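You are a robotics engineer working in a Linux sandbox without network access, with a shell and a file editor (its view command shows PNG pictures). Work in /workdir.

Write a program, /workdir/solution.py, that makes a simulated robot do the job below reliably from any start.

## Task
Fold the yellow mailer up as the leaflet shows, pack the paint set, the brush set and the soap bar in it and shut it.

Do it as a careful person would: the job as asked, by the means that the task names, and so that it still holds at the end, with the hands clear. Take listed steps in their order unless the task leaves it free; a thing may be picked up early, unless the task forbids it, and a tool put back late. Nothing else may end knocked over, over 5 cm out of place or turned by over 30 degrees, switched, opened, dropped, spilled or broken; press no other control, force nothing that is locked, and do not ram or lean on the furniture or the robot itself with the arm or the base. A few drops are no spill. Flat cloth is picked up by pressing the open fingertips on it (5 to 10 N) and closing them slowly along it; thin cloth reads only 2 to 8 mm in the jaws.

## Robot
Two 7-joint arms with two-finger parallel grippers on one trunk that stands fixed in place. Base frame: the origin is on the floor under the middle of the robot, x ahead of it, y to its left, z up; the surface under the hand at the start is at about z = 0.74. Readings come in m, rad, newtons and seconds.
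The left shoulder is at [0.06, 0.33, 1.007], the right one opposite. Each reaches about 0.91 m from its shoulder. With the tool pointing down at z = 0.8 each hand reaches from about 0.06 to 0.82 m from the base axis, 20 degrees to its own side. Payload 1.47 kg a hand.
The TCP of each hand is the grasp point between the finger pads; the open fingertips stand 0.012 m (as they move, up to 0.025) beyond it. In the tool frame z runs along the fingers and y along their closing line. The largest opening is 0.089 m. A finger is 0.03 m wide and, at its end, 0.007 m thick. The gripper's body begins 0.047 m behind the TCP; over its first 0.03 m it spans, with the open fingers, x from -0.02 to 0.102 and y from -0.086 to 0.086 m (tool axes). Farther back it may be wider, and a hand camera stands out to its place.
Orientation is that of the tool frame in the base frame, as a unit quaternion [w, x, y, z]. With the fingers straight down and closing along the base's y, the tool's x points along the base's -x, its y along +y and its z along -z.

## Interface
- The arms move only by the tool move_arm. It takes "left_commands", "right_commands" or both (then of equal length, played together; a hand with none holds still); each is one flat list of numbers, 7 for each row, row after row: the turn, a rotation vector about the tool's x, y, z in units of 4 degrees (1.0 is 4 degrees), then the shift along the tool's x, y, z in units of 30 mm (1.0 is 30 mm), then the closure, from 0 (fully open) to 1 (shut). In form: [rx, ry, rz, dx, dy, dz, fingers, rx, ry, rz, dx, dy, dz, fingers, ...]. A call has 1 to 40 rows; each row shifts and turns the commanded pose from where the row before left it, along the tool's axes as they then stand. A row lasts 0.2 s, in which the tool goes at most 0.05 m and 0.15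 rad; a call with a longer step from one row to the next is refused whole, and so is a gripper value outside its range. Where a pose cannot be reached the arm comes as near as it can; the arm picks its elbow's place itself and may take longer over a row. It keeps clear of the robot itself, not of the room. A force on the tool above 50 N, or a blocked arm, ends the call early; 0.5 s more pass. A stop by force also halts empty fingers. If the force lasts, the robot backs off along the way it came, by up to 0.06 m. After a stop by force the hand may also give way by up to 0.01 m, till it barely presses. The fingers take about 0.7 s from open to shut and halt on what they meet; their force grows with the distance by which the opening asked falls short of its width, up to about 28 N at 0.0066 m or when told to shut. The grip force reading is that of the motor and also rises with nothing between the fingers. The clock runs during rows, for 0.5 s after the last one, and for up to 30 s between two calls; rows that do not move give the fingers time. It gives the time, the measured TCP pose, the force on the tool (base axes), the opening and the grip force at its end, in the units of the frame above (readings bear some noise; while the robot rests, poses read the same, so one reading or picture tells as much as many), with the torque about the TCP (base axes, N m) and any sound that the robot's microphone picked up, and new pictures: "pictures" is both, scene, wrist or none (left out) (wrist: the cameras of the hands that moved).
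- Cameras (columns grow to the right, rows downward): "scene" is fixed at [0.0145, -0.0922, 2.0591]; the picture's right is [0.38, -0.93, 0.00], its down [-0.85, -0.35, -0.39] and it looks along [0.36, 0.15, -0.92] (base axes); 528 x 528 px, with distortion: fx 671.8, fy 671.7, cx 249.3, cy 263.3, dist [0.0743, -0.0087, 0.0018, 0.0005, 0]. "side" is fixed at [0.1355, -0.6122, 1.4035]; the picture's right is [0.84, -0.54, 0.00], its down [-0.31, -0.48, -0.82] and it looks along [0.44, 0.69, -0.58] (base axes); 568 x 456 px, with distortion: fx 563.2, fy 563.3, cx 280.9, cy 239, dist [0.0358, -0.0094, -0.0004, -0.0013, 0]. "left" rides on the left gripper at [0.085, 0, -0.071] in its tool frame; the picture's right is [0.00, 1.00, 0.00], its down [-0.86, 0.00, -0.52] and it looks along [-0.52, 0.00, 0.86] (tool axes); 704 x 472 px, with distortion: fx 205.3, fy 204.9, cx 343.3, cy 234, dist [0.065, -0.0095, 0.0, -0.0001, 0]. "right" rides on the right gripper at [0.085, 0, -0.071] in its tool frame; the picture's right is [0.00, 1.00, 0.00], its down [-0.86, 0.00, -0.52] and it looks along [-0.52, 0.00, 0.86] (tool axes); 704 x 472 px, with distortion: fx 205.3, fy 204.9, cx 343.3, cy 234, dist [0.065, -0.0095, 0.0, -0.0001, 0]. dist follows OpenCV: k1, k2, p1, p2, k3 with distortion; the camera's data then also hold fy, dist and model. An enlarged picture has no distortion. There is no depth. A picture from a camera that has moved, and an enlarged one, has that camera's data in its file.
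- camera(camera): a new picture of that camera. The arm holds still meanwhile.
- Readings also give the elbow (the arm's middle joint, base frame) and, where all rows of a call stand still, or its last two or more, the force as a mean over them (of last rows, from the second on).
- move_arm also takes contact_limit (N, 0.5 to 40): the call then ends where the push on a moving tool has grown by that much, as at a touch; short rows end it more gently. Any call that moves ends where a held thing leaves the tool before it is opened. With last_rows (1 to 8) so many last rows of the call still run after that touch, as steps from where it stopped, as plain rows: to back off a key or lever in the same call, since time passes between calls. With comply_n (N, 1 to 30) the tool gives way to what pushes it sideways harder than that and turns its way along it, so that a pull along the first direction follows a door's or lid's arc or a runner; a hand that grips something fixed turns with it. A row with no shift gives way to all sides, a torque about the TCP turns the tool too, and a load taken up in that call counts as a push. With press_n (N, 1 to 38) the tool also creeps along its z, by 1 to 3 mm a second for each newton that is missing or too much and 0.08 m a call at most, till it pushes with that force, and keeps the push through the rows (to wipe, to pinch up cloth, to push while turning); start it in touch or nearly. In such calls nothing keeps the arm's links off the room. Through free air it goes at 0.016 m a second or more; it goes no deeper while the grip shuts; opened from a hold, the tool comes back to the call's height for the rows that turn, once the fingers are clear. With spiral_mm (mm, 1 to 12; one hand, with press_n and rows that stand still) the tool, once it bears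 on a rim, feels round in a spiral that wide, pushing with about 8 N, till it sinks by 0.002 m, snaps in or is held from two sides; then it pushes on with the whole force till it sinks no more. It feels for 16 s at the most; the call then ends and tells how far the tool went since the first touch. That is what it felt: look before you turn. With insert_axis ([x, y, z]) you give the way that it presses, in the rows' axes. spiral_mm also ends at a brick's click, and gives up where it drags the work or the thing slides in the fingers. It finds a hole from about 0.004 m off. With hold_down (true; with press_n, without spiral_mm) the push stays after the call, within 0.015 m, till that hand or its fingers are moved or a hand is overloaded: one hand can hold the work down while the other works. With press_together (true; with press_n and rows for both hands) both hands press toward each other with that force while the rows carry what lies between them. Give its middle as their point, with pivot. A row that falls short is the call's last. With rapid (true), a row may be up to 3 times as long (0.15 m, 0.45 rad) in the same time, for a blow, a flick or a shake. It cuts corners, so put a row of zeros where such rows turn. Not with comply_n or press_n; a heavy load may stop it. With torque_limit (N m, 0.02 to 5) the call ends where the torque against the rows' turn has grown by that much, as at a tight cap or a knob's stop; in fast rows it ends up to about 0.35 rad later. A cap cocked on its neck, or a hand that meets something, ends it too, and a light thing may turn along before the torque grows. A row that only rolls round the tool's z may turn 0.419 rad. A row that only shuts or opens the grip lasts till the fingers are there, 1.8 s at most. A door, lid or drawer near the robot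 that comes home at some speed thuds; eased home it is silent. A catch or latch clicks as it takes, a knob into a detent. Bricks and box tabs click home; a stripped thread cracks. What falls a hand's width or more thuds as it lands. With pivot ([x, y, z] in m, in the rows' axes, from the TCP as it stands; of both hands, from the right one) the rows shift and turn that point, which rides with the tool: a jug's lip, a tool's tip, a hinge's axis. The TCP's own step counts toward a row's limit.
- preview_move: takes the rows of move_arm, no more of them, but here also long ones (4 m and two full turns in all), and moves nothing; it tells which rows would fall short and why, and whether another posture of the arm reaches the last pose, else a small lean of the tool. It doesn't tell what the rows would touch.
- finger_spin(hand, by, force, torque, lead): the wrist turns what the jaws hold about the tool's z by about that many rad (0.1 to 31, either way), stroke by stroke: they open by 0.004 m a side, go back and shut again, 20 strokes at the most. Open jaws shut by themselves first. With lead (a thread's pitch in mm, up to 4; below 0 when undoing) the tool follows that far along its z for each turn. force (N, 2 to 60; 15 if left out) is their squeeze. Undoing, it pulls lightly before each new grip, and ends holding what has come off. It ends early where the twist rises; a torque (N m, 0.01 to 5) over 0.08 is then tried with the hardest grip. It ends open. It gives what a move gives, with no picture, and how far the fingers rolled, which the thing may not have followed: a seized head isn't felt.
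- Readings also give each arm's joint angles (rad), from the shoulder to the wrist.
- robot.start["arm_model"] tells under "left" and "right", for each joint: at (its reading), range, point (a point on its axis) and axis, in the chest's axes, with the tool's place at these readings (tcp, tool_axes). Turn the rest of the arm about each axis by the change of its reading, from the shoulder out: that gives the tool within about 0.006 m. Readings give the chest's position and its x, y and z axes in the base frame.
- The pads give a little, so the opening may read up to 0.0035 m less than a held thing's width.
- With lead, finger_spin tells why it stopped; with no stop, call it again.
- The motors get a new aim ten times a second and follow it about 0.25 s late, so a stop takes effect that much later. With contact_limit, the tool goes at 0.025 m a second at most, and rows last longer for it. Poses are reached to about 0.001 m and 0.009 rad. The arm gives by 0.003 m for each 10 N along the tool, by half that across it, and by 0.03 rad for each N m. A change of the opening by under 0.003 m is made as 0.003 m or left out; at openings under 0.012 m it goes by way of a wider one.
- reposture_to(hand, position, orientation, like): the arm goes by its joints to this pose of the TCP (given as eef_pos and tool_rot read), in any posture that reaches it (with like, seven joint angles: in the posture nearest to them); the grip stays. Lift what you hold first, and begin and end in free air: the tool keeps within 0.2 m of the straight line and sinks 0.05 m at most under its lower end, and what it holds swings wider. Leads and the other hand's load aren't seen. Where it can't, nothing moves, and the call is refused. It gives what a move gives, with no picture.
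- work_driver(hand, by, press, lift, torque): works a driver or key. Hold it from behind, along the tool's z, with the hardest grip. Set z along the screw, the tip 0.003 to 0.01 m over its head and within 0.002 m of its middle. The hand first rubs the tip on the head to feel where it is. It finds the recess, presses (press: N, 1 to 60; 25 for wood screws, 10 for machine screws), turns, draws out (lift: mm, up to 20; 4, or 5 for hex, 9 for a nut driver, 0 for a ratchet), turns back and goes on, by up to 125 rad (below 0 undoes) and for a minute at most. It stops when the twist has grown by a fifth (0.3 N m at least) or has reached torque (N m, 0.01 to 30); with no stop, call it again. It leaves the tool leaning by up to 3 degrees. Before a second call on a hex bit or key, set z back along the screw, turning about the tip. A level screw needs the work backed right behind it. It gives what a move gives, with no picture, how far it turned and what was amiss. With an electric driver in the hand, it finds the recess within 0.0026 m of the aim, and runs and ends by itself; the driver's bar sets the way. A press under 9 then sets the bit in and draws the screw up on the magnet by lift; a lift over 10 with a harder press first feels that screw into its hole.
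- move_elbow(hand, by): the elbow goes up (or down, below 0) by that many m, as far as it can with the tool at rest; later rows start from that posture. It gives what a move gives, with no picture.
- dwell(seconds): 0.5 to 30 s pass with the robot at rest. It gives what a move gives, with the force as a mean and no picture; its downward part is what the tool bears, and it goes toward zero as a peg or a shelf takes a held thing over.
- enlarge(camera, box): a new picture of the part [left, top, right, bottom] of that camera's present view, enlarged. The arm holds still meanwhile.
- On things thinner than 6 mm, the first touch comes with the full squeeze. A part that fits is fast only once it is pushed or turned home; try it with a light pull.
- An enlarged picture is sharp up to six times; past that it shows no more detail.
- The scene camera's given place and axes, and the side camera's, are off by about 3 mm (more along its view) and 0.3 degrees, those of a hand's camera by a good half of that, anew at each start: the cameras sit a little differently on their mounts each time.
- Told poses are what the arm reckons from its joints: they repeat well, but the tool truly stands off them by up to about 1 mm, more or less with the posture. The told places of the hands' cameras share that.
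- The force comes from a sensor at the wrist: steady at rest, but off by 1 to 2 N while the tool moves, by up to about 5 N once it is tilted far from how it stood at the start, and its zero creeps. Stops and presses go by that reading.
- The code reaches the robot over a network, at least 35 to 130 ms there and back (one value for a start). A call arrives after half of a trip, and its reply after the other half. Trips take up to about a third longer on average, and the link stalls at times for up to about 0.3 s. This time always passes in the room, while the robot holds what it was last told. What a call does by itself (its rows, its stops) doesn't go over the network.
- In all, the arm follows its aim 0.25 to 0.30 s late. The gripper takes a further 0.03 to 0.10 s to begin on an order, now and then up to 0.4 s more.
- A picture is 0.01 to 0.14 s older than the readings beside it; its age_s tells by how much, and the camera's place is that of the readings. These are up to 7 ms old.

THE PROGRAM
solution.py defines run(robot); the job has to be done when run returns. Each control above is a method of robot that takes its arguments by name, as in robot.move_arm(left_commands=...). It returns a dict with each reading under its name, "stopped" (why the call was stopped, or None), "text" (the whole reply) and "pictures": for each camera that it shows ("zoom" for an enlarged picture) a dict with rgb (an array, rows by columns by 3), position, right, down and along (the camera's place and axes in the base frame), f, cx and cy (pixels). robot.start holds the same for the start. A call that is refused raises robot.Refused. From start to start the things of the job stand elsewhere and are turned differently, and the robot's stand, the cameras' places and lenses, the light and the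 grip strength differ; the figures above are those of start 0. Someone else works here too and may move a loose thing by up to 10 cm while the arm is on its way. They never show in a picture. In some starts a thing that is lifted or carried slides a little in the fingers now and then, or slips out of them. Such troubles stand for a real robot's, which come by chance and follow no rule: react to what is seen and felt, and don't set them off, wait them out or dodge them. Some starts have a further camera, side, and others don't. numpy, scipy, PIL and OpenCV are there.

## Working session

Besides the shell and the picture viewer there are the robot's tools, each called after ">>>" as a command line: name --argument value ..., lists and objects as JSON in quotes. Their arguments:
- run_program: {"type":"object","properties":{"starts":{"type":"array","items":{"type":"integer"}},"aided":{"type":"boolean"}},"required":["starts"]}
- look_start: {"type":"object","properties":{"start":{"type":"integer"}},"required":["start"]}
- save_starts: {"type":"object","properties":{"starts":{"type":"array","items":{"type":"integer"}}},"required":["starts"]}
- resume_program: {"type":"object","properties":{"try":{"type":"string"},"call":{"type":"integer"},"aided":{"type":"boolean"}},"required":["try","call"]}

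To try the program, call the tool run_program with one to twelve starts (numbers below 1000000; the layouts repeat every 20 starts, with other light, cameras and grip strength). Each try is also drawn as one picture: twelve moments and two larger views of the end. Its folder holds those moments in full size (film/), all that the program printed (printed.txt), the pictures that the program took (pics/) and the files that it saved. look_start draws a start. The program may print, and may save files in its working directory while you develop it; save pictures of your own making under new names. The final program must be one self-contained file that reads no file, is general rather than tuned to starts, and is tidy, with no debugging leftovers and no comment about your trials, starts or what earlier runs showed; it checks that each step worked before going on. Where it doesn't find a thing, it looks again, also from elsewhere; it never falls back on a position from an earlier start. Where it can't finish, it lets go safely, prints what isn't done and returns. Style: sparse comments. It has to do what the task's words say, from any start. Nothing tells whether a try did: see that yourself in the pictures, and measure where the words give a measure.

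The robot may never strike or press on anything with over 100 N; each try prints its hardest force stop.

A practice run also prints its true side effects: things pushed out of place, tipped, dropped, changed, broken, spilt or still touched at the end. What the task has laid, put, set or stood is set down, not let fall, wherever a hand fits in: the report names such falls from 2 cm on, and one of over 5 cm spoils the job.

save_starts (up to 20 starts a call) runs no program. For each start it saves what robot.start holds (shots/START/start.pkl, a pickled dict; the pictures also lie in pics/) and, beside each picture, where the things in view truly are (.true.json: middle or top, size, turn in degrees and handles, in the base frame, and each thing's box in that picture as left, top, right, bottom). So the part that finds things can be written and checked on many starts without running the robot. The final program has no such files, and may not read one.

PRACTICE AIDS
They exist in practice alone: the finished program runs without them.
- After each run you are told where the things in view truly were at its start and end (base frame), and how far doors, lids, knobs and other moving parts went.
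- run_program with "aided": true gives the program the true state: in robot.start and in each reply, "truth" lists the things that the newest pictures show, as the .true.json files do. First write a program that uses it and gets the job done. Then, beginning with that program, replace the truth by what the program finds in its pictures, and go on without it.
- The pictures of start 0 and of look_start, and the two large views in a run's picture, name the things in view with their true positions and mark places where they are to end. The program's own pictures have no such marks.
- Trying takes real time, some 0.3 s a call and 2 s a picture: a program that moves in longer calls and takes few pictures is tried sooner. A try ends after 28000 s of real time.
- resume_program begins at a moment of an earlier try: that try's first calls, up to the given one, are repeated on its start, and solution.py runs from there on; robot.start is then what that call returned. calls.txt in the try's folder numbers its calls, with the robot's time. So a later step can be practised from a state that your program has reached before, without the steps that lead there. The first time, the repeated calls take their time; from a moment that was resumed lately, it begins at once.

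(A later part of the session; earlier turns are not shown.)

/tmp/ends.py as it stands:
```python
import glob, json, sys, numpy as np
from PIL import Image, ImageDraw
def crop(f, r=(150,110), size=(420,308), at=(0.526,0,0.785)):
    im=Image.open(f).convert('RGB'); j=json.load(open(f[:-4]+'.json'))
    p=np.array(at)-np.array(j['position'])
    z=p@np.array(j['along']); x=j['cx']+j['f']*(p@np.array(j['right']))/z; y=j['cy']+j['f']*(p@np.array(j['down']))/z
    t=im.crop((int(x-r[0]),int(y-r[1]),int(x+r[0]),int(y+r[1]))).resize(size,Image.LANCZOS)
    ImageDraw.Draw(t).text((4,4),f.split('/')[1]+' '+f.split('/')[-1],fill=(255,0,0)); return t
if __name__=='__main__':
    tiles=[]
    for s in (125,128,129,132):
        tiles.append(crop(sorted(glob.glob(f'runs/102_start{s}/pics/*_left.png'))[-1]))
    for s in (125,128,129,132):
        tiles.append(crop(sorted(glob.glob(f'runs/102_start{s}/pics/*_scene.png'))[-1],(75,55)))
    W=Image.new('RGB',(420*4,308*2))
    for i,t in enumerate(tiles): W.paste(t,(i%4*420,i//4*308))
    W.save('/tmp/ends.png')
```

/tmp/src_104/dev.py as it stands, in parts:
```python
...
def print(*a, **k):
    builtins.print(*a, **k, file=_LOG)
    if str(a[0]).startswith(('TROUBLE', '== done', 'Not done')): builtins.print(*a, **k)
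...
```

```bash
cd /workdir && cat src/sight.py
```

```text
ITEMS = {"soap bar": (56, 40, 18), "paint set": (92, 52, 18), "brush set": (128, 30, 16)}
CAMERAS = ("scene", "left", "right")


def blank():
    """Each panel's parent and outline on the flat blank; the first edge is its crease."""
    mirrored = lambda points, i, k: [(i * u, k * v) for u, v in points]
    whole = lambda half: mirrored(half[:1], 1, -1) + half + mirrored(half[:0:-1], 1, -1)
    panels = {
        "floor": (None, whole([(-61.5, 93), (61.5, 93)])),
        "front": ("floor", whole([(-61.5, 90.3), (-124.5, 90.3), (-124.5, 11), (-116.5, 8), (-113.5, 1)])),
        "back": ("floor", whole([(61.5, 90.3), (124.5, 90.3)])),
        "lid": ("back", whole([(124.5, 82.7), (244, 82.7)])),
        "tuck": ("lid", whole([(244, 77.2), (281, 77.2), (295, 71.3), (301, 57.2)])),
    }
    ear = [(65, 90.3), (122, 90.3), (120, 122), (106.5, 147), (65, 147)]
    wing = [(128, 82.7), (238, 82.7), (218.5, 135.5), (178, 135.5), (163, 126), (141, 107), (130.5, 92)]
    for hand, k in SIDE.items():
        panels[hand + " front ear"] = "front", mirrored(ear, -1, k)
        panels[hand + " back ear"] = "back", mirrored(ear, 1, k)
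        panels[hand + " outer"] = "floor", mirrored([(-62.8, 93), (62.8, 93), (62.8, 156), (-62.8, 156)], 1, k)
        panels[hand + " top"] = hand + " outer", mirrored([(-60, 156), (60, 156), (60, 163), (-60, 163)], 1, k)
        panels[hand + " inner"] = hand + " top", mirrored([(-58.5, 163), (58.5, 163), (55.5, 225), (-55.5, 225)], 1, k)
        panels[hand + " wing"] = "lid", mirrored(wing, 1, k)
    return {name: (parent, np.array([(u, v, 0) for u, v in outline])) for name, (parent, outline) in panels.items()}


class Mailer:
    """The hinged card as a model: where its rims are, and which of them stand against the background."""

    def __init__(self):
        self.panels = blank()
        self.chart = np.full((1000, 1000), -1, np.int16)
        rims = []
        for i, (_, outline) in enumerate(self.panels.values()):
            cv2.fillPoly(self.chart, [np.rint(outline[:, 1::-1] * 2 + (500, 300)).astype(np.int32)], i)
            for a, b in zip(outline, np.roll(outline, -1, 0)):
                count = int(np.linalg.norm(b - a) / 5) + 1
                rims += [(i, *(a + (b - a) * (j + 0.5) / count + Z * z), *unit(b - a)) for j in range(count) for z in (0, CARD)]
        rims = np.array(rims)
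        self.owner, self.points, self.tangents = rims[:, 0].astype(int), rims[:, 1:4], rims[:, 4:]

    def frames(self, box, folds):
        frames = {None: box}
        for name, (parent, outline) in self.panels.items():
            along, off = unit(outline[1] - outline[0]), outline.mean(0) - outline[0]
            axis = np.cross(off - along * (off @ along), Z)
            frames[name] = frames[parent] @ about(outline[0] + Z * CARD / 2, axis, folds.get(name, 0))
        return list(frames.values())[1:]

    def rims(self, frames):
        R, p = np.array([f.R for f in frames])[self.owner], np.array([f.p for f in frames])[self.owner]
        return np.einsum("nij,nj->ni", R, self.points) + p, np.einsum("nij,nj->ni", R, self.tangents)

    def faces(self, folds):
        """Points spread over the card, in the mailer's frame."""
        cells = self.chart[::56, 24::56]
        return np.vstack([frame @ np.pad(np.argwhere(cells == i) * 28.0 - (150, 238), ((0, 0), (0, 1)))
                          for i, frame in enumerate(self.frames(flat(0, 0, 0), folds))])

    def covers(self, frames, eye, points):
        hit = np.zeros(len(points), bool)
        for i, frame in enumerate(frames):
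            start, ray = frame.inverse() @ eye, (points - eye) @ frame.R
            for z in (0, CARD):
                far = (z - start[2]) / (ray[:, 2] + 1e-9)
                cell = np.clip((start[:2] + ray[:, :2] * far[:, None]) * 2 + (300.5, 500.5), 0, 999).astype(int)
                hit |= (self.chart[cell[:, 0], cell[:, 1]] == i) & (far > 0)
        return hit

    def skyline(self, frames, eye):
        """The rim points on the silhouette, each with its outward direction."""
        points, tangents = self.rims(frames)
        out = np.cross(tangents, points - eye)
        out /= np.linalg.norm(out, axis=1, keepdims=True) + 1e-9
        ahead, behind = (self.covers(frames, eye, points + out * k) for k in (0.9, -0.9))
        chosen = np.flatnonzero(ahead != behind)
        return chosen, np.where(ahead[chosen, None], -out[chosen], out[chosen])


def filled(mask):
    mask = cv2.morphologyEx(mask, cv2.MORPH_CLOSE, np.ones((3, 3)))
    return cv2.drawContours(mask, cv2.findContours(mask, cv2.RETR_EXTERNAL, cv2.CHAIN_APPROX_NONE)[0], -1, 1, -1)


class View:
    """A picture, sorted by colour, with its camera's place."""

    def __init__(self, name, picture):
        self.name, self.picture = name, picture
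        self.drift = np.zeros(6)
        self.rgb = cv2.GaussianBlur(picture["rgb"].astype(np.float32), (0, 0), 0.7) + 8

    def sort(self, cloth):
        """Colours are judged against that of the table."""
        r, g, b = np.log(self.rgb / cloth).astype(np.float32).transpose(2, 0, 1)
        light = (r + g + b) / 3
        glare = self.rgb.min(2) > 250
        self.table = (np.abs(b - r) < 0.17) & (np.abs(g - (r + b) / 2) < 0.07) & (light > -0.85) & ~glare
        self.card = (g - b > 0.5) & (r > g)
        self.marks = {"soap bar": (r - g > 0.4) & (g - b < 0.2), "paint set": b - r > 0.45, "brush set": (g - r > 0.1) & (g - b > 0.3)}
        self.label = (light > 0.05) & (r - b > 0.15) & ~self.card | glare
        # In the mailer's shade only the hues are left to go by.
        self.pale = (r - b > 0.2) & (g - b > 0.04) & (g - b < 0.5) & (r - g < 0.36) & (light > -0.9) | glare
        self.stripes = {**self.marks, "paint set": b - r > 0.27}
        marked = np.any(list(self.marks.values()), 0) | glare
        printed = (self.label | marked).astype(np.uint8)
        other = (~self.table & ~self.card).astype(np.uint8)
        sharp, blurred = filled(printed), filled(cv2.dilate(printed, np.ones((3, 3))) & other)
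        strict = filled(printed & (marked | (r - b > 0.24)))
        self.things = (sharp, sharp), (sharp, sharp | other), (blurred, blurred | other), (strict, strict)
        solid = cv2.morphologyEx(((g - b > 0.85) & (r > g)).astype(np.uint8), cv2.MORPH_OPEN, np.ones((3, 3)))
        _, parts, stats, _ = cv2.connectedComponentsWithStats(solid)
        solid = (solid > 0) & (stats[parts, 4] > 150)
        contours = cv2.findContours(self.card.astype(np.uint8), cv2.RETR_LIST, cv2.CHAIN_APPROX_NONE)[0]
        at = np.vstack([np.zeros((0, 1, 2), int), *contours])[::2, 0]
        soft = cv2.GaussianBlur(self.card.astype(np.float32), (0, 0), 1.5)
        out = -np.column_stack([cv2.Sobel(soft, -1, *d)[at[:, 1], at[:, 0]] for d in ((1, 0), (0, 1))])
        out /= np.linalg.norm(out, axis=1, keepdims=True) + 1e-9
        good = self.read(solid, at - 2.5 * out) & self.read(self.table, at + 3.5 * out) & self.read(self.table, at + 6 * out)
        self.edges, self.outward = (at + 0.15 * out)[good], out[good]

    @staticmethod
    def read(image, pixels):
        x, y = np.moveaxis(np.rint(pixels).astype(int), -1, 0)
        inside = (x >= 0) & (y >= 0) & (x < image.shape[1]) & (y < image.shape[0])
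        return image[y * inside, x * inside] * inside.reshape(inside.shape + (1,) * (image.ndim - 2))

    def pose(self):
        axes = np.column_stack([self.picture[k] for k in ("right", "down", "along")])
        told = Pose((self.picture["position"] - TABLE) * 1e3, axes)
        return told @ Pose(self.drift[:3], Rotation.from_rotvec(np.radians(self.drift[3:])).as_matrix())

    def project(self, points):
        x, y, z = np.moveaxis(self.pose().inverse() @ points, -1, 0)
        seen = z > np.hypot(x, y) / 2.1
        x, y = (c / np.where(seen, z, np.inf) for c in (x, y))
        k1, k2, p1, p2, _ = self.picture["dist"]
        rr = x * x + y * y
        bulge = 1 + k1 * rr + k2 * rr * rr
        column = self.picture["f"] * (x * bulge + 2 * p1 * x * y + p2 * (rr + 2 * x * x)) + self.picture["cx"]
        row = self.picture["fy"] * (y * bulge + 2 * p2 * x * y + p1 * (rr + 2 * y * y)) + self.picture["cy"]
        return np.where(seen[..., None], np.stack([column, row], -1), -1e4)

    def above(self, image, points):
        return self.read(image, self.project(points))


def grid(middle, reach, pitch):
    """Points of the table top; rows run along x and columns along y."""
    x, y = (np.arange(m - r, m + r, pitch) for m, r in zip(middle, reach))
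    return np.stack([*np.meshgrid(x, y, indexing="ij"), np.zeros((len(x), len(y)))], -1)


class Sight:
    def __init__(self):
        self.mailer = Mailer()
        self.cloth = {}
        self.drift = np.zeros(18)
        self.trust = np.diag(1 / vec(3, 3, 6, 0.3, 0.3, 0.3, *[1.6, 1.6, 3, 0.17, 0.17, 0.17] * 2) ** 2)

    def view(self, name, picture):
        view = View(name, picture)
        if name not in self.cloth:
            r, g, b = (colours := view.above(view.rgb, grid((600, 0), (200, 450), 6)).reshape(-1, 3)).T
            bluish = (b > 0.97 * r) & (g > 1.02 * r) & (g > 50)
            self.cloth[name] = np.median(colours[bluish], 0) if bluish.sum() > 300 else vec(112, 128, 138)
        view.sort(self.cloth[name])
        self.correct([view], self.drift)
        return view

    @staticmethod
    def correct(views, drift):
        for view in views:
            view.drift = drift.reshape(3, 6)[CAMERAS.index(view.name)]

    def fit(self, views, box, folds, loose, scales):
        """Fits place, loose folds and the cameras' mounts to the card's outline.

        Returns the share of the seen outline that the model explains, the result and the normal matrix."""
        names = list(loose)
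        first = vec(*self.drift, *box.p[:2], box.heading, *(folds.get(n, 0) for n in names))
        prior = np.diag(1 / vec(*[np.inf] * 18, 150, 150, 40, *loose.values()) ** 2)
        prior[:18, :18] = self.trust
        state = first.copy()
        shape = lambda s: (flat(*s[18:21]), {**folds, **dict(zip(names, s[21:]))})
        nudges = np.eye(len(state)) * 0.05
        for scale in scales:
            frames = self.mailer.frames(*shape(state))
            points = self.mailer.rims(frames)[0]
            shifts = [self.mailer.rims(self.mailer.frames(*shape(state + d)))[0] - points for d in nudges[18:]]
            normal, pull, misses = prior.copy(), prior @ (first - state), [np.zeros(0)]
            for view in views:
                self.correct([view], state[:18])
                camera = view.pose()
                chosen, out = self.mailer.skyline(frames, camera.p)
                at = view.project(points[chosen])
                across = view.project(points[chosen] + out) - at
                along = view.project(points[chosen] + np.cross(out, points[chosen] - camera.p) / 400) - at
                facing = along[:, ::-1] * (1, -1) / (np.linalg.norm(along, axis=1, keepdims=True) + 1e-9)
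                zoom = (facing * across).sum(1)
                facing, zoom = facing * np.sign(zoom)[:, None], np.abs(zoom)
                seen = np.flatnonzero((zoom > 0.05) & (zoom < 20))
                if not len(seen) or not len(view.edges):
                    continue
                weight = (6 + 2 * scale) * np.median(zoom[seen])
                j = seen[cKDTree(np.c_[at, facing * weight][seen]).query(np.c_[view.edges, view.outward * weight])[1]]
                miss = ((view.edges - at[j]) * facing[j]).sum(1) / zoom[j]
                apart = np.maximum(np.abs(miss), np.linalg.norm(view.edges - at[j], axis=1) / zoom[j] - 5)
                slopes = np.zeros((len(j), len(state)))
                slopes[:, 18:] = np.column_stack([(s[chosen[j]] * out[j]).sum(1) for s in shifts]) / 0.05
                k = 6 * CAMERAS.index(view.name)
                slopes[:, k:k + 3] = -out[j] @ camera.R
                slopes[:, k + 3:k + 6] = -np.radians(np.cross(points[chosen[j]] - camera.p, out[j]) @ camera.R)
                noise = np.hypot(0.6, 0.4 / zoom[j])
                share = 1 / (1 + (apart / (scale * noise)) ** 2) ** 2 / (scale * noise) ** 2 / np.maximum(zoom[j], 0.5) / 25
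                normal += (slopes.T * share) @ slopes
                pull += (slopes.T * share) @ miss
                misses.append(apart / noise)
            state = state + np.linalg.solve(normal, pull)
        misses = np.concatenate(misses)
        return (misses < 3).sum() / (len(misses) + 10), shape(state), state[:18], normal

    def follow(self, views, box, options, loose):
        """The mailer's place and folds, given where it last stood and the sets of folds it may have; None if nothing fits."""
        loose = {name: loose.get(name, 2) for name in self.mailer.panels if name != "floor"}
        best = (0,)
        for places in (lambda folds: [box] if box else [], lambda folds: self.guesses(views, folds)):
            for folds in options:
                for place in places(folds):
                    share, found, drift, normal = self.fit(views, place, folds, loose, (16, 8, 5, 3, 2, 1.5, 1.5))
                    faces = found[0] @ self.mailer.faces(found[1])
                    score = share - np.mean([view.above(view.table, faces) for view in views])
                    self.correct(views, self.drift)
                    best = max(best, (score, found, drift, normal), key=lambda fit: fit[0])
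            self.share = best[0]
            if best[0] > 0.72:
                break
        if best[0] < 0.6:
            return None
        _, found, self.drift, normal = best
        self.trust = np.linalg.inv(np.linalg.inv(normal)[:18, :18])
        self.correct(views, self.drift)
        return found

    def guesses(self, views, folds):
        """The places at which the mailer would best cover the largest yellow patch."""
        points = grid((550, 0), (420, 600), 6)
        votes = sum(v.above(v.card, points).astype(int) - v.above(v.table, points) for v in views)
        count, _, stats, middles = cv2.connectedComponentsWithStats((votes > 0).astype(np.uint8))
        if count < 2:
            return []
        column, row = middles[1 + stats[1:, 4].argmax()].astype(int)
        places = grid(points[row, column, :2], (150, 150), 15).reshape(-1, 3)
        marks = self.mailer.faces(folds)
        best = []
        for heading in range(-180, 180, 12):
            spread = places[:, None] + flat(0, 0, heading) @ marks
            score = sum(v.above(v.card.astype(np.int8) - v.table, spread).sum(1) for v in views)
            best.append((score.max(), *places[score.argmax(), :2], heading))
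        return [flat(*place[1:]) for place in sorted(best)[-4:]]

    @staticmethod
    def item(views, name, around=(600, 0), reach=(450, 750), floor=0):
        """An item's place, from the patch that its bottom and its printed top both cover in a picture."""
        length, width, height = ITEMS[name]
        points, best = grid(around, reach, 1.5), (9, None)
        # The paint set's label bears a little pink, too.
        least = 0.11 if name == "soap bar" else 0.04
        for view in views:
            low, high = (view.project(points + Z * z) for z in (floor, floor + height))
            label, marked = view.read(view.label, high), view.read(view.marks[name], high) | view.read(view.marks[name], low)
            for top, whole in view.things:
                patch = cv2.morphologyEx(view.read(whole, low) & view.read(top, high), cv2.MORPH_OPEN, np.ones((3, 3)))
                _, parts, stats, _ = cv2.connectedComponentsWithStats(patch)
                share = lambda mask: np.bincount(parts[mask], minlength=len(stats)) / np.maximum(stats[:, 4], 1)
                area = stats[:, 4] * 1.5 ** 2 / (length * width)
                for i in np.flatnonzero((area > 0.55) & (area < 1.5) & (share(marked) > least) & (share(label) > 0.3)):
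                    middle, sides, angle = cv2.minAreaRect(points[parts == i][:, :2].astype(np.float32))
                    misfit = np.abs(np.sort(sides) + 1.5 - (width, length)).max()
                    place = flat(*middle, angle + 90 * (sides[0] < sides[1]))
                    ring = place @ [((length / 2 + 25) * cos(a), (width / 2 + 25) * sin(a), floor) for a in range(0, 360, 15)]
                    if misfit < best[0] and view.above(view.table | view.card, ring).mean() > 0.35:
                        best = misfit, place
        return best[1]

    @staticmethod
    def piled(views, name, around, others):
        """The place of an item that lies on or against others, from the stripe and the label on its top."""
        length, width, height = ITEMS[name]
        places = grid(around[:2], (105, 105), 3).reshape(-1, 3) + Z * around[2]
        for other, below in others.items():
            places[(2 * np.abs(below.inverse() @ places) < ITEMS[other])[:, :2].all(1), 2] = below.p[2] + ITEMS[other][2]
        rows = [[(u * length, v * width, height) for u in np.linspace(-0.46, 0.46, 8)] for v in (0.41, 0.2, -0.3)]
        scores = []
        for heading in range(0, 360, 5):
            stripe, *label = (places[:, None] + flat(0, 0, heading) @ row for row in rows)
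            scores.append(sum((v.above(v.stripes[name], stripe).mean(1) * v.above(v.pale, np.hstack(label)).mean(1)) ** 2 for v in views))
        if np.max(scores) < 0.25:
            return None
        turns, spots = np.nonzero(scores > 0.85 * np.max(scores))
        return Pose(np.median(places[spots], 0), turn(Z, bearing((cos(5 * turns).sum(), sin(5 * turns).sum()))))

    @staticmethod
    def front_edge(views):
        points = grid((400, 0), (300, 450), 2)
        bare = np.any([v.above(v.table, points) for v in views], 0)
        covered = np.any([v.above(v.card, points) for v in views], 0)
        share = bare.sum(1) / np.maximum((bare | ~covered).sum(1), 1)
        rise = np.convolve(share, np.repeat([1, -1], 12), "valid")
        return points[rise.argmax() + 12, 0, 0] if rise.max() > 4 else None
```

```bash
cd /workdir && cat > /tmp/m159.py <<'E'
import sys,glob
sys.path.insert(0,'/tmp')
from ends import crop
from PIL import Image
d='runs/105_start159/pics/'
sets=[(198,199,200),(252,253,254),(256,257,258),(269,270,271),(321,322,323),(334,335,336)]
W=Image.new('RGB',(330*5,250*3))
for i,s in enumerate(sets[1:]):
    for j,(n,c) in enumerate(zip(s,('scene','left','right'))):
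        r=(150,113) if c=='scene' else (200,150)
        try: W.paste(crop(f'{d}{n:03d}_{c}.png',r,(330,250)),(i*330,j*250))
        except Exception as e: print(e)
W.save('/tmp/m159.png')
E
python3 /tmp/m159.py; ls runs/105_start159/film; grep -c . runs/105_start159/calls.txt
```

```text
00_0s.png
01_75s.png
02_113s.png
03_228s.png
04_327s.png
05_463s.png
06_564s.png
07_726s.png
08_819s.png
09_929s.png
10_989s.png
11_1038s.png
510
```

View /tmp/m159.png

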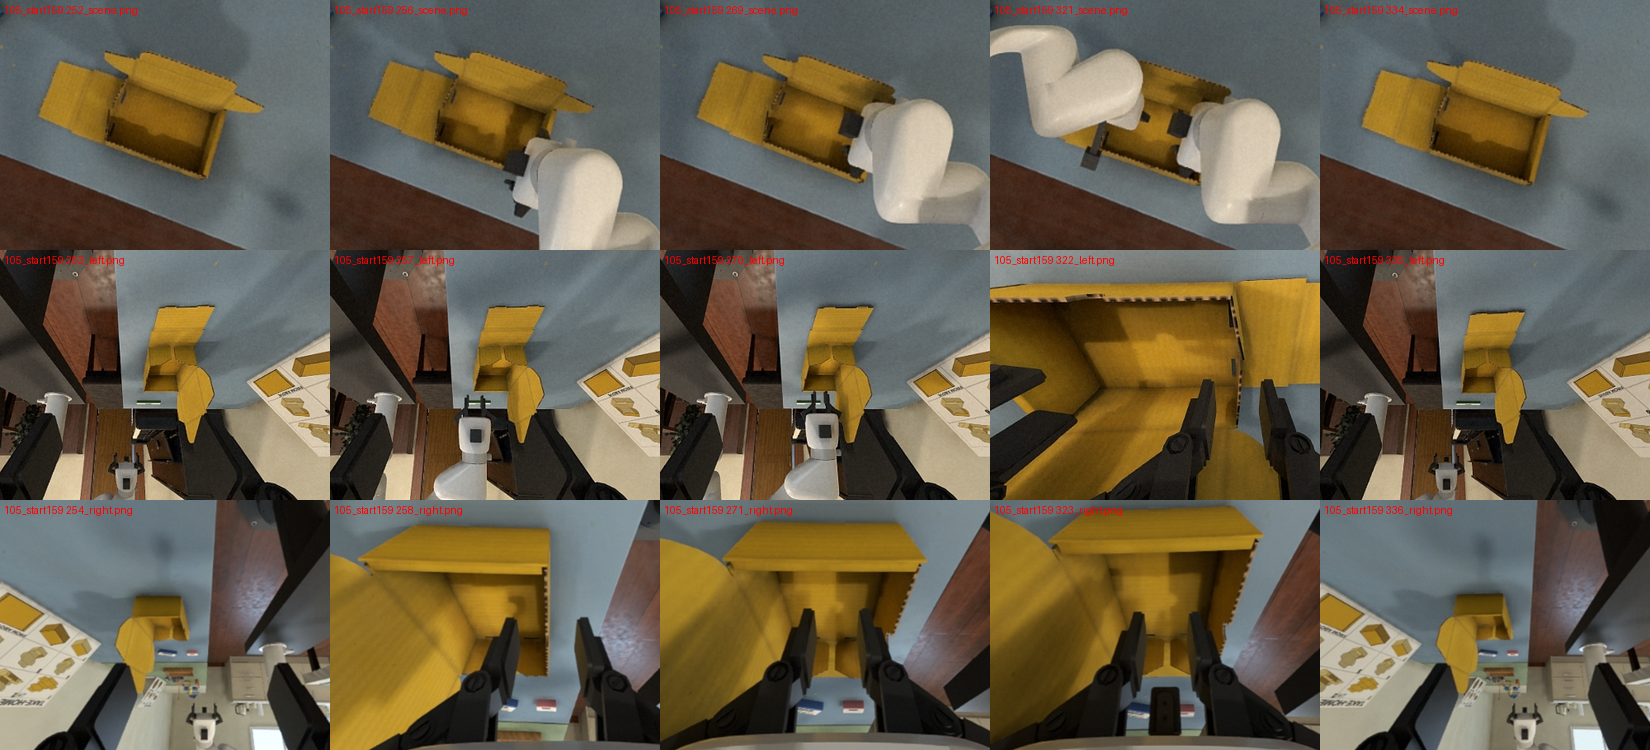

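```bash
cd /workdir && sed -n 205,240p runs/105_start159/calls.txt | tr '\n' ';'; echo; ls runs/105_start159; cat src/fold.py; ls /tmp/*.py | head -80
```

```text
205 415.8 s move_arm;206 417.2 s move_arm;207 418.2 s move_arm;208 420.8 s move_arm;209 427.2 s move_arm;210 432.8 s move_arm;211 433.8 s move_arm;212 435.0 s move_arm;213 436.2 s move_arm;214 438.0 s move_arm;215 439.4 s move_arm;216 440.4 s move_arm;217 441.4 s move_arm;218 442.5 s move_arm;219 445.3 s move_arm;220 453.9 s move_arm;221 458.1 s reposture_to;222 458.1 s camera;223 458.2 s camera;224 458.3 s camera;225 463.2 s move_arm;226 463.2 s camera;227 463.3 s camera;228 463.4 s camera;229 464.5 s move_arm;230 465.7 s move_arm;231 467.7 s move_arm;232 468.5 s move_arm;233 471.7 s move_arm;234 473.5 s move_arm;235 474.9 s move_arm;236 476.3 s move_arm;237 477.5 s move_arm;238 478.9 s move_arm;239 478.9 s camera;240 479.0 s camera;
calls.txt
film
film.png
pics
printed.txt
solution.py


FRONT = vec(-61.5, 0, CARD / 2)
BACK = vec(61.5, 0, CARD / 2)


def front_grip(angle, v, height=33, lean=0, gap=0, side=-1):
    """A hand astride the front wall, in the mailer's frame."""
    up = -X * cos(angle) + Z * sin(angle)
    return Pose(FRONT + up * height + Y * v, aim(-up * cos(lean) - side * Y * sin(lean), side * Y), gap)


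def drag_spots(quarter):
    """Two points far apart on the blank, for the left and the right hand, after so many quarter turns."""
    spots = [(270, 0, 0), (-90, 0, 0)] if quarter % 2 else [(10, 190, 0), (10, -190, 0)]
    return dict(zip(SIDE, np.array(spots if quarter % 4 < 2 else spots[::-1], float)))


def drag_touch(point):
    """Shut fingertips on a point of the blank, in the table's frame."""
    R = aim(X * np.clip((point[0] - 480) / 600, -0.25, 0.4) - Z, X)
    return Pose([*point[:2], CARD + leading(R, Z)], R, 0)


def blank_hold():
    return Pose([25, 40, CARD], aim(-Z - X * 0.2, X), 70)


def scoop(angle, push):
    """The right hand's lower finger under the rim of the front wall, which overhangs the table."""
    R, gap = front_grip(65, 0).R, 88 - angle * 0.9
    rim = FRONT + 63 * (Z * sin(angle) - X * cos(angle)) - Y * 42
    return Pose(rim + R[:, 2] * 24 + (X * sin(65) + Z * cos(65)) * (gap / 2 + push), R, gap)


def hung(angle):
    """The front crease is lifted and the tuck flap stays on the table."""
    return about(FRONT, Y, angle).moved(Z * 362.5 * sin(angle))


def back_grip(angle, gap=0):
    """The left hand astride the back wall's corner, over the ear, in the mailer's frame."""
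    up = X * cos(angle) + Z * sin(angle)
    return Pose(BACK + up * 57 + Y * 77, aim(-Y * cos(11) - up * sin(11), up), gap)


def pitched(angle):
    return about(vec(-61.5, 0, 0), -Y, angle)


def leading(R, toward):
    """How far the corner of the shut fingertips stands out in a direction."""
    return np.abs(toward @ R[:, :2]) @ [16, 7]


def ear_push(side, end, angle, wall=80):
    """Shut fingertips against an ear's outer face; end is -1 at the front wall and 1 at the back wall."""
    up = end * X * cos(wall) + Z * sin(wall)
    inward = -end * X * sin(wall) + Z * cos(wall)
    along = side * Y * cos(angle) + inward * sin(angle)
    outer = side * Y * sin(angle) - inward * cos(angle)
    R = aim(-Z - side * Y * 0.8 + X * max(end, 0) * min(angle + 20, 120) / 300, side * Y)
    touch = vec(end * 61.5, side * 90.3, CARD / 2) + up * 17 + along * 45
    return Pose(touch + outer * (leading(R, outer) + CARD / 2), R, 0)


def side_wall(hand, *angles):
    return {f"{hand} {part}": angle for part, angle in zip(("outer", "top", "inner"), angles)}


def side_locked(hand):
    return {**side_wall(hand, 90, 90, 90), "front": 89, "back": 89, hand + " front ear": 90, hand + " back ear": 90}


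def side_sprung(hand):
    return side_wall(hand, 50, 45, 66)


def floor_hold(side):
    return Pose([-7, 37 * side, CARD], aim(-Z - side * Y * 0.17, side * Y), 30)


def side_jaws(side, inner, lean, gap):
    """Jaws across a side wall; inner is the inner finger's tip, as (outward, up) from the floor's crease."""
    out = side * Y
    across = out * cos(lean) - Z * sin(lean)
    tip = vec(-6, 93 * side, CARD / 2) + out * inner[0] + Z * inner[1]
    return Pose(tip + across * gap / 2, aim(-out * sin(lean) - Z * cos(lean), -X), gap)


def side_raise(side, angle):
    lean = np.interp(angle, [20, 90], [50, 45])
    return side_jaws(side, (113 * cos(angle) + 7 * sin(angle), 113 * sin(angle) - 7 * cos(angle)), lean, 0)


def side_roll(side, angle):
    lean = np.interp(angle, [60, 90, 120, 150, 175], [45, 30, 15, 5, 0])
    off = CARD / 2 + 7 * max(0, cos(angle + lean))
    inner = (-7 * sin(angle / 2) - 46 * sin(angle) + off * cos(angle), 63 + 7 * cos(angle / 2) + 46 * cos(angle) + off * sin(angle))
    outer = np.interp(angle, [60, 90, 150, 175], [10, 7, 6, 1.5])
    return side_jaws(side, inner, lean, max(0, outer - inner[0]) / cos(lean))


def side_catch(side, out):
    """Wide jaws for a wall that has sprung open: one finger pushes it upright and the other passes over its inner wall."""
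    return side_jaws(side, (3 + out - OPEN * cos(55), 48 + OPEN * sin(55)), 55, OPEN)


def ear_press(side, part):
    return Pose([5 - 6.5 * part, 95 * side, 68 - 16 * part], aim(-Z, side * Y), 58 - 30 * part)


def side_pinch(side, gap, lean, height=8):
    """The outer finger lies against the outer wall and the inner one bears on the inner wall's foot."""
    return side_jaws(side, (min(2 - gap - 40 * sin(lean), -3.3 - gap / 2), height + gap * sin(lean)), lean, gap)


def slot(name, hand):
    """Where an item is set down in the mailer."""
    u, v, z, heading = {"soap bar": (-8, -20, 0, 180), "paint set": (0, 18, 0, 180), "brush set": (-14, 0, 18, 90 * SIDE[hand])}[name]
    return flat(u, v, heading).moved(Z * (CARD + z))


LID = vec(61.5, 0, 63 + CARD / 2)


def lid_frame(angle):
    """x runs from the lid's hinge to its front, z out of its outer face; the angle is 0 upright and 90 shut."""
    along = Z * cos(angle) - X * sin(angle)
    return Pose(LID, np.column_stack([along, -Y, np.cross(along, -Y)]))


def wing_grip(side, fold, lid, gap=0):
    frame = lid_frame(lid)
    along, outer = frame.R[:, 0], frame.R[:, 2]
    out = side * Y * cos(fold) - outer * sin(fold)
    return Pose(LID + side * Y * 82.7 + along * 90 + out * 20, aim(-along * cos(11) - out * sin(11), -out), gap)


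def tuck_frame(lid, fold):
    return Pose(lid_frame(lid) @ vec(119.5, 0, 0), lid_frame(lid + fold).R)


def tuck_grip(lid, fold, gap=0):
    return tuck_frame(lid, fold) @ Pose([32, -60, 0], aim(Y, -X), gap)


def tuck_lift(lid, fold, gap=0):
    """A grip near the tuck flap's end; open, the inner finger stays close to the flap and clear of the front wall."""
    return tuck_frame(lid, fold) @ Pose([42, -60, gap / 5], aim(Y + X * 0.2, -X), gap)


def tuck_jaws(lid, fold, down=38):
    """One fingertip on the lid and the other on the tuck flap, so far down from its crease."""
    back = lid_frame(lid) @ vec(86, -48, CARD / 2)
    front = tuck_frame(lid, fold) @ vec(down, -48, CARD / 2)
    return Pose((back + front) / 2, aim(np.cross(back - front, -Y), -Y), np.linalg.norm(back - front))


def tuck_reach(lid):
    """The same jaws on their way down, the front fingertip over the tuck flap."""
    tip = lambda a: tuck_frame(a, 55) @ vec(38, 0, 0)
    return tuck_jaws(44, 55).moved(tip(lid) - tip(44))


def tuck_in(lid):
    """The front fingertip rides up the flap as it enters, and so stays clear of the front wall."""
    return tuck_jaws(lid, np.interp(lid, [67, 74], [120, 104]), np.interp(lid, [59, 74], [38, 23]))


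def lid_push(lid):
    across = turn(Y, -8) @ X
    return Pose(lid_frame(lid) @ vec(86, -48, CARD / 2) - across * 33, aim(np.cross(across, -Y), -Y), 66)


def rim_hold(side):
    return Pose([0, 104 * side, 62], aim(-Z - side * Y * 0.33, side * Y), OPEN)
/tmp/built.py
/tmp/c.py
/tmp/common.py
/tmp/drop.py
/tmp/e.py
/tmp/ends.py
/tmp/ends2.py
/tmp/f2.py
/tmp/final.py
/tmp/final_074.py
/tmp/final_079.py
/tmp/final_101.py
/tmp/final_104.py
/tmp/i.py
/tmp/lid2.py
/tmp/lid3.py
/tmp/lidfit.py
/tmp/lock.py
/tmp/m.py
/tmp/m159.py
/tmp/p.py
/tmp/q.py
/tmp/r.py
/tmp/retry.py
/tmp/roll.py
/tmp/sight_old.py
/tmp/st127.py
/tmp/t.py
/tmp/t10.py
/tmp/t11.py
/tmp/t12.py
/tmp/t2.py
/tmp/t3.py
/tmp/t4.py
/tmp/t5.py
/tmp/t6.py
/tmp/t7.py
/tmp/t8.py
/tmp/t9.py
/tmp/v.py
/tmp/x1.py
/tmp/x2.py
/tmp/x3.py
```

```bash
cd /workdir && cat src/core.py; cat src/dev.py; cat dev/log
```

```text
import re
from contextlib import suppress

import cv2
import numpy as np
from scipy.spatial import cKDTree
from scipy.spatial.transform import Rotation

# Lengths are in mm and angles in degrees; the origin lies on the table top, under the base frame's z axis.
TABLE = np.array([0.0, 0.0, 0.74])
OPEN = 88.7
CARD = 2.6
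HIGH = 265
REACH = 700
X, Y, Z = np.eye(3)
DOWN = np.diag([-1.0, 1.0, -1.0])
SIDE = {"left": 1, "right": -1}
SHOULDER = {hand: np.array([60.0, 330 * k, 267]) for hand, k in SIDE.items()}
REST = [0.1, -0.3, -0.5, 2.3, 0.4, 1.4, 1.1]
OTHER = {"left": "right", "right": "left"}


class Trouble(Exception):
    pass


class OutOfReach(Trouble):
    pass


def vec(*a):
    return np.array(a, float)


def unit(v):
    return v / np.linalg.norm(v)


def sin(a):
    return np.sin(np.radians(a))


def cos(a):
    return np.cos(np.radians(a))


def bearing(v):
    return np.degrees(np.arctan2(v[1], v[0]))


def wrap(a, period=360):
    return (a + period / 2) % period - period / 2


def turn(axis, angle):
    return Rotation.from_rotvec(unit(axis) * np.radians(angle)).as_matrix()


def steps(a, b, size):
    return np.linspace(a, b, max(1, int(np.ceil(abs(b - a) / size))) + 1)[1:]


def aim(along, camera):
    """Tool axes with the fingers pointing along one direction and the camera toward another."""
    z = unit(along)
    x = unit(camera - z * (camera @ z))
    return np.column_stack([x, np.cross(z, x), z])


def swing(along):
    axis = np.cross(-Z, along)
    size = np.linalg.norm(axis)
    return turn(axis, np.degrees(np.arctan2(size, -along[2]))) if size > 1e-9 else np.eye(3)


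def finger_reach(gap):
    return np.sqrt(55 ** 2 - (max(gap, 0) / 2 - 8.9) ** 2) - 30


class Pose:
    """A frame; for a hand, the point between its fingertips and the opening."""

    def __init__(self, p, R=np.eye(3), gap=None):
        self.p, self.R, self.gap = np.array(p, float), R, gap

    def __matmul__(self, other):
        if isinstance(other, Pose):
            return Pose(self.p + self.R @ other.p, self.R @ other.R, other.gap)
        return np.asarray(other, float) @ self.R.T + self.p

    def inverse(self):
        return Pose(-self.R.T @ self.p, self.R.T)

    def moved(self, by):
        return Pose(self.p + by, self.R, self.gap)

    def back(self, by):
        return self.moved(-by * self.R[:, 2])

    def opened(self, gap):
        return Pose(self.p, self.R, gap)

    def tcp(self):
        return self.p - self.R[:, 2] * finger_reach(self.gap)

    @property
    def heading(self):
        return bearing(self.R[:, 0])


def about(point, axis, angle):
    R = turn(axis, angle)
    return Pose(point - R @ point, R)


def flat(x, y, heading):
    return Pose([x, y, 0], turn(Z, heading))


def between(a, b, part):
    return flat(*(a.p + (b.p - a.p) * part)[:2], a.heading + wrap(b.heading - a.heading) * part)


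def apart(a, b):
    """How far two places differ, a degree counting as 2 mm."""
    return np.linalg.norm((a.p - b.p)[:2]) + 2 * abs(wrap(a.heading - b.heading))


def resting(hand):
    out = SIDE[hand] * Y
    return Pose(vec(400, 0, HIGH) + out * 370, aim(-Z - out * 0.7, out), OPEN)


def wrist_from_shoulder(hand, pose):
    return pose.back(271).p - SHOULDER[hand]


def within_reach(hand, pose):
    """The pose, drawn in toward the shoulder at the same height if the arm would be stretched."""
    arm = wrist_from_shoulder(hand, pose)
    level = arm * (1, 1, 0)
    return pose.moved(-unit(level) * max(0, np.linalg.norm(level) - np.sqrt(max(0, REACH ** 2 - arm[2] ** 2))))


def need(condition, otherwise):
    if not condition:
        raise Trouble(otherwise)


class Arms:
    def __init__(self, robot):
        self.robot = robot
        self.last = dict(robot.start)
        self.aimed = {h: self.pose(h) for h in SIDE}
        self.holding = set()
        self.clicks = 0

    def pose(self, hand):
        w, x, y, z = self.last[hand + "_tool_rot"]
        R = Rotation.from_quat([x, y, z, w]).as_matrix()
        gap = min(self.gap(hand), OPEN)
        return Pose((self.last[hand + "_eef_pos"] - TABLE) * 1e3 + R[:, 2] * finger_reach(gap), R, gap)

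    def gap(self, hand):
        return self.last[hand + "_finger_gap"] * 1e3

    def force(self, hand):
        return np.array(self.last[hand + "_ft_force"])

    def call(self, name, **arguments):
        try:
            reply = getattr(self.robot, name)(**arguments)
        except self.robot.Refused as refusal:
            raise Trouble(str(refusal))
        self.last.update(reply)
        self.clicks += sum(line.count("click") for line in reply["text"].splitlines() if line.startswith("heard"))
        return reply

    def go(self, speed=200, spin=40, rest=0, options=None, **paths):
        """Runs the hands through lists of poses together; returns why it was stopped, if it was."""
        paths = {h: p if isinstance(p, list) else [p] for h, p in paths.items()}
        trail = {h: [self.aimed[h]] for h in paths}
        for i in range(max(map(len, paths.values()))):
            legs, count = {}, 1
            for h, path in paths.items():
                a, b = trail[h][-1], path[min(i, len(path) - 1)]
                b = b.opened(a.gap) if b.gap is None else b
                legs[h] = a, b, Rotation.from_matrix(a.R.T @ b.R).as_rotvec()
                angle = np.linalg.norm(legs[h][2])
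                way = np.linalg.norm(b.tcp() - a.tcp())
                count = max(count, int(np.ceil(max(way / speed, np.degrees(angle) / spin) * 5 - 1e-6)))
            for h, (a, b, rv) in legs.items():
                for t in np.arange(1, count + 1) / count:
                    R = a.R @ Rotation.from_rotvec(rv * t).as_matrix()
                    trail[h].append(Pose(a.p + (b.p - a.p) * t, R, a.gap + (b.gap - a.gap) * t))
        for poses in trail.values():
            poses += poses[-1:] * rest
        done, total = 0, len(poses) - 1
        while done < total:
            part = {h: [self.aimed[h]] + t[done + 1:done + 41] for h, t in trail.items()}
            rows = {h + "_commands": [x for a, b in zip(t, t[1:]) for x in self.row(a, b)] for h, t in part.items()}
            borne = {h: self.force(h)[2] for h in SIDE if h not in paths}
            reply = self.call("move_arm", **rows, **(options or {}))
            stopped = reply["stopped"]
            for h, t in part.items():
                self.aimed[h] = t[-1]
            self.log(paths, stopped)
            for h, t in part.items():
                if not stopped and h + " hand out of reach" in reply["text"] and self.strayed(h):
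                    self.aimed[h] = self.pose(h).opened(t[-1].gap)
                    raise OutOfReach(f"the {h} hand fell short")
            if not stopped:
                done += 40
                continue
            for h in part:
                self.aimed[h] = self.pose(h)
            for h, force in borne.items():
                # A stop also ends the push of the hand that stands still.
                if force > 8 and self.force(h)[2] < force / 2:
                    pressing, self.aimed[h] = self.aimed[h], self.pose(h).opened(self.aimed[h].gap)
                    self.go(**{h: pressing}, speed=30)
                    self.note("pressed again", h)
            lost = re.search(r"row (\d+) \((\w+) hand\): the held thing left", stopped)
            if not lost and options and "contact_limit" in options and "passed its limit" not in stopped:
                return stopped
            if not lost or lost[2] in self.holding:
                raise Trouble(stopped)
            # Resting fingers that come off the card also count as a lost hold.
            done += int(lost[1]) - 1
            for h, t in trail.items():
                t[done] = self.aimed[h]
        return None

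    def strayed(self, hand, by=4):
        aimed, pose = self.aimed[hand], self.pose(hand)
        angle = np.degrees(Rotation.from_matrix(aimed.R.T @ pose.R).magnitude())
        return max(np.linalg.norm(aimed.tcp() - pose.tcp()), 2 * angle) > by + np.linalg.norm(self.force(hand)) / 2

    def log(self, hands, stopped):
        pass

    @staticmethod
    def row(a, b):
        rv = np.degrees(Rotation.from_matrix(a.R.T @ b.R).as_rotvec()) / 4
        shift = a.R.T @ (b.tcp() - a.tcp()) / 30
        return [float(x) for x in (*rv, *shift, np.clip(1 - b.gap / OPEN, 0, 1))]

    @staticmethod
    def roll_of(hand, pose, wrist=0.0):
        """The roll about the fingers, counted so that the last joint is near the given angle."""
        roll = bearing(-(swing(pose.R[:, 2]).T @ pose.R)[:, 0])
        middle = bearing(wrist_from_shoulder(hand, pose)) + (178 + np.degrees(wrist)) * SIDE[hand]
        return middle + wrap(roll - middle)

    def route(self, hand, goal, height):
        """Poses up to a safe height, over to above the goal and down to it."""
        a = self.aimed[hand]
        goal = goal.opened(a.gap) if goal.gap is None else goal
        p, q = (vec(*t.p[:2], max(t.p[2], height)) for t in (a, goal))
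        r0, r1 = self.roll_of(hand, a, self.last[hand + "_joint angles"][6]), self.roll_of(hand, goal)
        path = [Pose(p, a.R, a.gap)]
        for t in steps(0, 1, 1 / (1 + abs(r1 - r0) // 45)):
            R = swing(unit(a.R[:, 2] * (1 - t) + goal.R[:, 2] * t)) @ turn(Z, r0 + (r1 - r0) * t) @ DOWN
            path.append(Pose(p + (q - p) * t, R, a.gap + (goal.gap - a.gap) * t))
        return [within_reach(hand, pose) for pose in path] + [goal]

    def travel(self, hand, goal, height=HIGH):
        if self.strayed(hand, 3):
            self.aimed[hand] = self.pose(hand).opened(self.aimed[hand].gap)
        try:
            self.go(speed=240, spin=42, **{hand: self.route(hand, goal, height)})
        except OutOfReach:
            self.unwind(hand)
            self.go(speed=240, spin=42, **{hand: self.route(hand, goal, HIGH)})

    def unwind(self, hand):
        """Brings the arm to its resting posture by its joints."""
        pose = self.aimed[hand]
        if abs(pose.p[1]) < 300:
            with suppress(OutOfReach):
                self.go(**{hand: pose.moved(Z * max(0, HIGH + 60 - pose.p[2]))})
        self.reposture(hand, resting(hand), REST)

    def reposture(self, hand, goal, like):
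        goal = goal.opened(self.aimed[hand].gap)
        x, y, z, w = Rotation.from_matrix(goal.R).as_quat().tolist()
        self.call("reposture_to", hand=hand, position=(goal.tcp() / 1e3 + TABLE).tolist(), orientation=[w, x, y, z], like=like)
        self.aimed[hand] = goal

    def dwell(self, seconds):
        self.call("dwell", seconds=seconds)


import pickle, time, builtins
_LOG = open('log.txt', 'w', buffering=1)
def print(*a, **k):
    builtins.print(*a, **k, file=_LOG)
    if str(a[0]).startswith(('TROUBLE', '== done', 'Not done')): builtins.print(*a, **k)
np.set_printoptions(precision=1, suppress=True, linewidth=200)
JOINTS = [False]; HI = np.array([3.054, 2.06, 3.054, 3.16, 3.054, 3.1, 3.054]); LO = -np.array([3.054, 2.02, 3.054, 0.05, 3.054, 1.66, 3.054])
VERB = [False]; NC = [0]; TR = {}; NOW = {}; BASE = [0]
def _log(s, hands, stopped):
    for h in hands:
        m = s.pose(h); a = s.aimed[h]; e = m.tcp() - a.tcp(); ea = np.degrees(Rotation.from_matrix(a.R.T @ m.R).magnitude())
        for l in s.last['text'].split('\n'):
            if l.startswith(h + ' hand') and 'stopped' not in l: print(f' #{NC[0]}', l[:190], np.array(s.last[h + '_joint angles']))
        q = np.array(s.last[h + '_joint angles']); near = (np.minimum(q - LO, HI - q) < 0.2).any()
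        if near or JOINTS[0]: print(f' #{NC[0]} {h[0]} q', np.array2string(q, precision=2))
        if VERB[0] or stopped and 'as much as' not in stopped or np.linalg.norm(e) > 12 and s.force(h)[2] < 25 or ea > 4:
            print(f" #{NC[0]} t{s.last['clock']:.0f} {h[0]} {m.p} e{e} a{ea:.1f} F{s.force(h)} g{s.gap(h):.1f} {(stopped or '')[:110]}")
Arms.log = _log
_call = Arms.call
def _c(s, name, **kw):
    r = _call(s, name, **kw); NC[0] += 1; _take(r)
    if name == 'reposture_to' and (JOINTS[0] or kw['like'] == REST): print(f' #{NC[0]} reposture', kw['hand'], np.array(r[kw['hand'] + '_joint angles']))
    for l in r.get('text', '').split('\n'):
        if re.search('sound|click|thud|crack|heard', l): print(f' #{NC[0]} SOUND', l[:150])
    return r
def _take(r):
    for t in r.get('truth') or []:
        n = t['name'].replace('yellow mailer ', ''); TR[n] = t
        if 'now' in t: NOW[n] = t['now']
Arms.call = _c
def _name(n): return n.replace(' wall', '').replace('lid wing', 'wing').replace(' flap', '')
def _sh(n): return ''.join(w[0] for w in n.split()) if ' ' in n else n
def _truth():
    if 'yellow mailer' not in TR: return None
    m = TR['yellow mailer']; return flat(m['centre'][0] * 1e3, m['centre'][1] * 1e3, m['yaw'] + 90)
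def _angles(folds=None):
    return ' '.join(f"{_sh(_name(n))}:{a:.0f}" + (f"/{folds.get(_name(n), 0):.0f}" if folds and abs(folds.get(_name(n), 0) - a) > 3 else '') for n, a in sorted(NOW.items()) if (abs(a) > 2 and abs(a - 90) > 2.5) or folds and abs(folds.get(_name(n), 0) - a) > 3)
_look = Worker.look
def _l(s, *a, **k):
    NOW.clear(); TR.pop('yellow mailer', None); before = (s.box, dict(s.folds), dict(s.loose), s.sight.drift.copy(), s.sight.trust.copy())
    try: return _look(s, *a, **k)
    finally:
        t = _truth(); b = s.box or flat(0, 0, 0)
        pickle.dump(dict(pictures={v.name: v.picture for v in s.views}, box=before[0] and (before[0].p, before[0].heading), folds=before[1], loose=before[2], drift=before[3], trust=before[4], cloth=s.sight.cloth,
                         truth=t and (t.p, t.heading), now={_name(n): a for n, a in NOW.items()}), open(f'look_{NC[0]:03d}.pkl', 'wb'))
        print(f'  look #{NC[0]} {s.sight.share:.2f} {vec(*b.p[:2], b.heading)}', *([] if t is None else ['err', vec(*(b.p - t.p)[:2], wrap(b.heading - t.heading)), 'tilt %d' % TR['yellow mailer']['tilt'] if TR['yellow mailer']['tilt'] else '', _angles(s.folds)]))
Worker.look = _l
PEEK = [False]
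def _tab(hand):
    N = {_name(n): a for n, a in NOW.items()}
    if not all(f'{hand} {p}' in N for p in ('outer', 'top', 'inner')): return ''
    a = np.cumsum([N[f'{hand} {p}'] for p in ('outer', 'top', 'inner')]); L = vec(63, 7, 63.8)
    return f'TAB v{93 + L @ cos(a):.1f} z{1.3 + L @ sin(a):.1f}'
def _note(s, tag, *hands):
    more = []
    if PEEK[0] is True or PEEK[0] and tag in PEEK[0]:
        NOW.clear(); s.call('camera', camera='scene')
        for h in hands: s.call('camera', camera=h)
        t = _truth(); more = [t and vec(*t.p[:2], t.heading), ' '.join(f"{_sh(_name(n))}:{a:.1f}" for n, a in sorted(NOW.items()) if abs(a) > 2 and (NOW.get('lid', 0) < 15 or re.search('lid|tuck', n))), _tab(hands[0]) if hands else '']; keep(s)
    print('  ', tag, f'#{NC[0]}', *[f"{h[0]} {(s.box.inverse() @ s.pose(h)).p} g{s.gap(h):.1f} F{s.force(h)}" for h in (SIDE if more else hands)], *more)
Arms.note = _note
def _pack(v):
    if isinstance(v, Pose): return ('Pose', v.p, v.R, v.gap)
    return {k: _pack(x) for k, x in v.items()} if isinstance(v, dict) else v
def _unpack(v):
    if isinstance(v, tuple) and len(v) == 4 and isinstance(v[0], str): return Pose(*v[1:])
    return {k: _unpack(x) for k, x in v.items()} if isinstance(v, dict) else v
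def keep(A):
    d = {k: _pack(v) for k, v in vars(A).items() if k not in ('robot', 'last', 'sight', 'views')}
    pickle.dump((d, A.sight.drift, A.sight.trust, A.sight.cloth), open(f'state_{NC[0]:03d}.pkl', 'wb'))
def restore(A, run, call, fix=lambda A: vars(A).setdefault("packed", {})):
    import glob
    d, A.sight.drift, A.sight.trust, A.sight.cloth = pickle.load(open(glob.glob(f'/workdir/runs/{run}*/state_{call:03d}.pkl')[0], 'rb'))
    vars(A).update({k: _unpack(v) for k, v in d.items()}); NC[0] = call; fix(A)
def stages(A, first=0, last=99):
    for i, s in list(enumerate(plan()))[first:last + 1]:
        keep(A); print(f'== {i} {s[1:3]} #{NC[0]} t{A.last["clock"]:.0f}', time.strftime('%M:%S'))
        if not A.attempt(*s[1:]): return print('Not done', s[0], NC[0])
    keep(A); print('== done', NC[0], 'mishaps', MISHAPS)
MISHAPS = []
_let = Worker.let_go
def _lg(s):
    import sys
    e = sys.exc_info()[1]; MISHAPS.append(f'#{NC[0]} {str(e)[:50]}'); print('  MISHAP', f'#{NC[0]}', *[f'{h[0]} {s.pose(h).p} g{s.gap(h):.1f} F{s.force(h)} {np.array(s.last[h + "_joint angles"])}' for h in SIDE])
    NOW.clear(); s.shoot(); print('   truly', _angles(), *[f"{n} {vec(*TR[n]['centre']) * 1e3 - Z * 740}" for n in ITEMS if n in TR]); keep(s)
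    _let(s)
Worker.let_go = _lg
def preview(A, hand, poses):
    t = [A.aimed[hand]] + poses
    r = A.robot.preview_move(**{hand + '_commands': [x for a, b in zip(t, t[1:]) for x in A.row(a, b)]})
    return r['text'] if isinstance(r, dict) else str(r)
def run(robot):
    A = Folder(robot)
    try: trial(A)
    except (Trouble, robot.Refused) as e:
        print('TROUBLE', f'#{NC[0]}', e, *[np.array(A.last[h + '_joint angles']) for h in SIDE]); NOW.clear(); A.shoot(); print(_angles())
#!/bin/bash
# log [RUN[:START]]
cd /workdir; r=${1%%:*}; s='*'; [[ $1 == *:* ]] && s=${1##*:}
[ -z "$r" ] && r=$(ls runs | tail -1 | cut -c1-3)
for d in runs/${r}_start$s; do echo "#### $d"; cat $d/log.txt 2>/dev/null || cat $d/printed.txt; done
```

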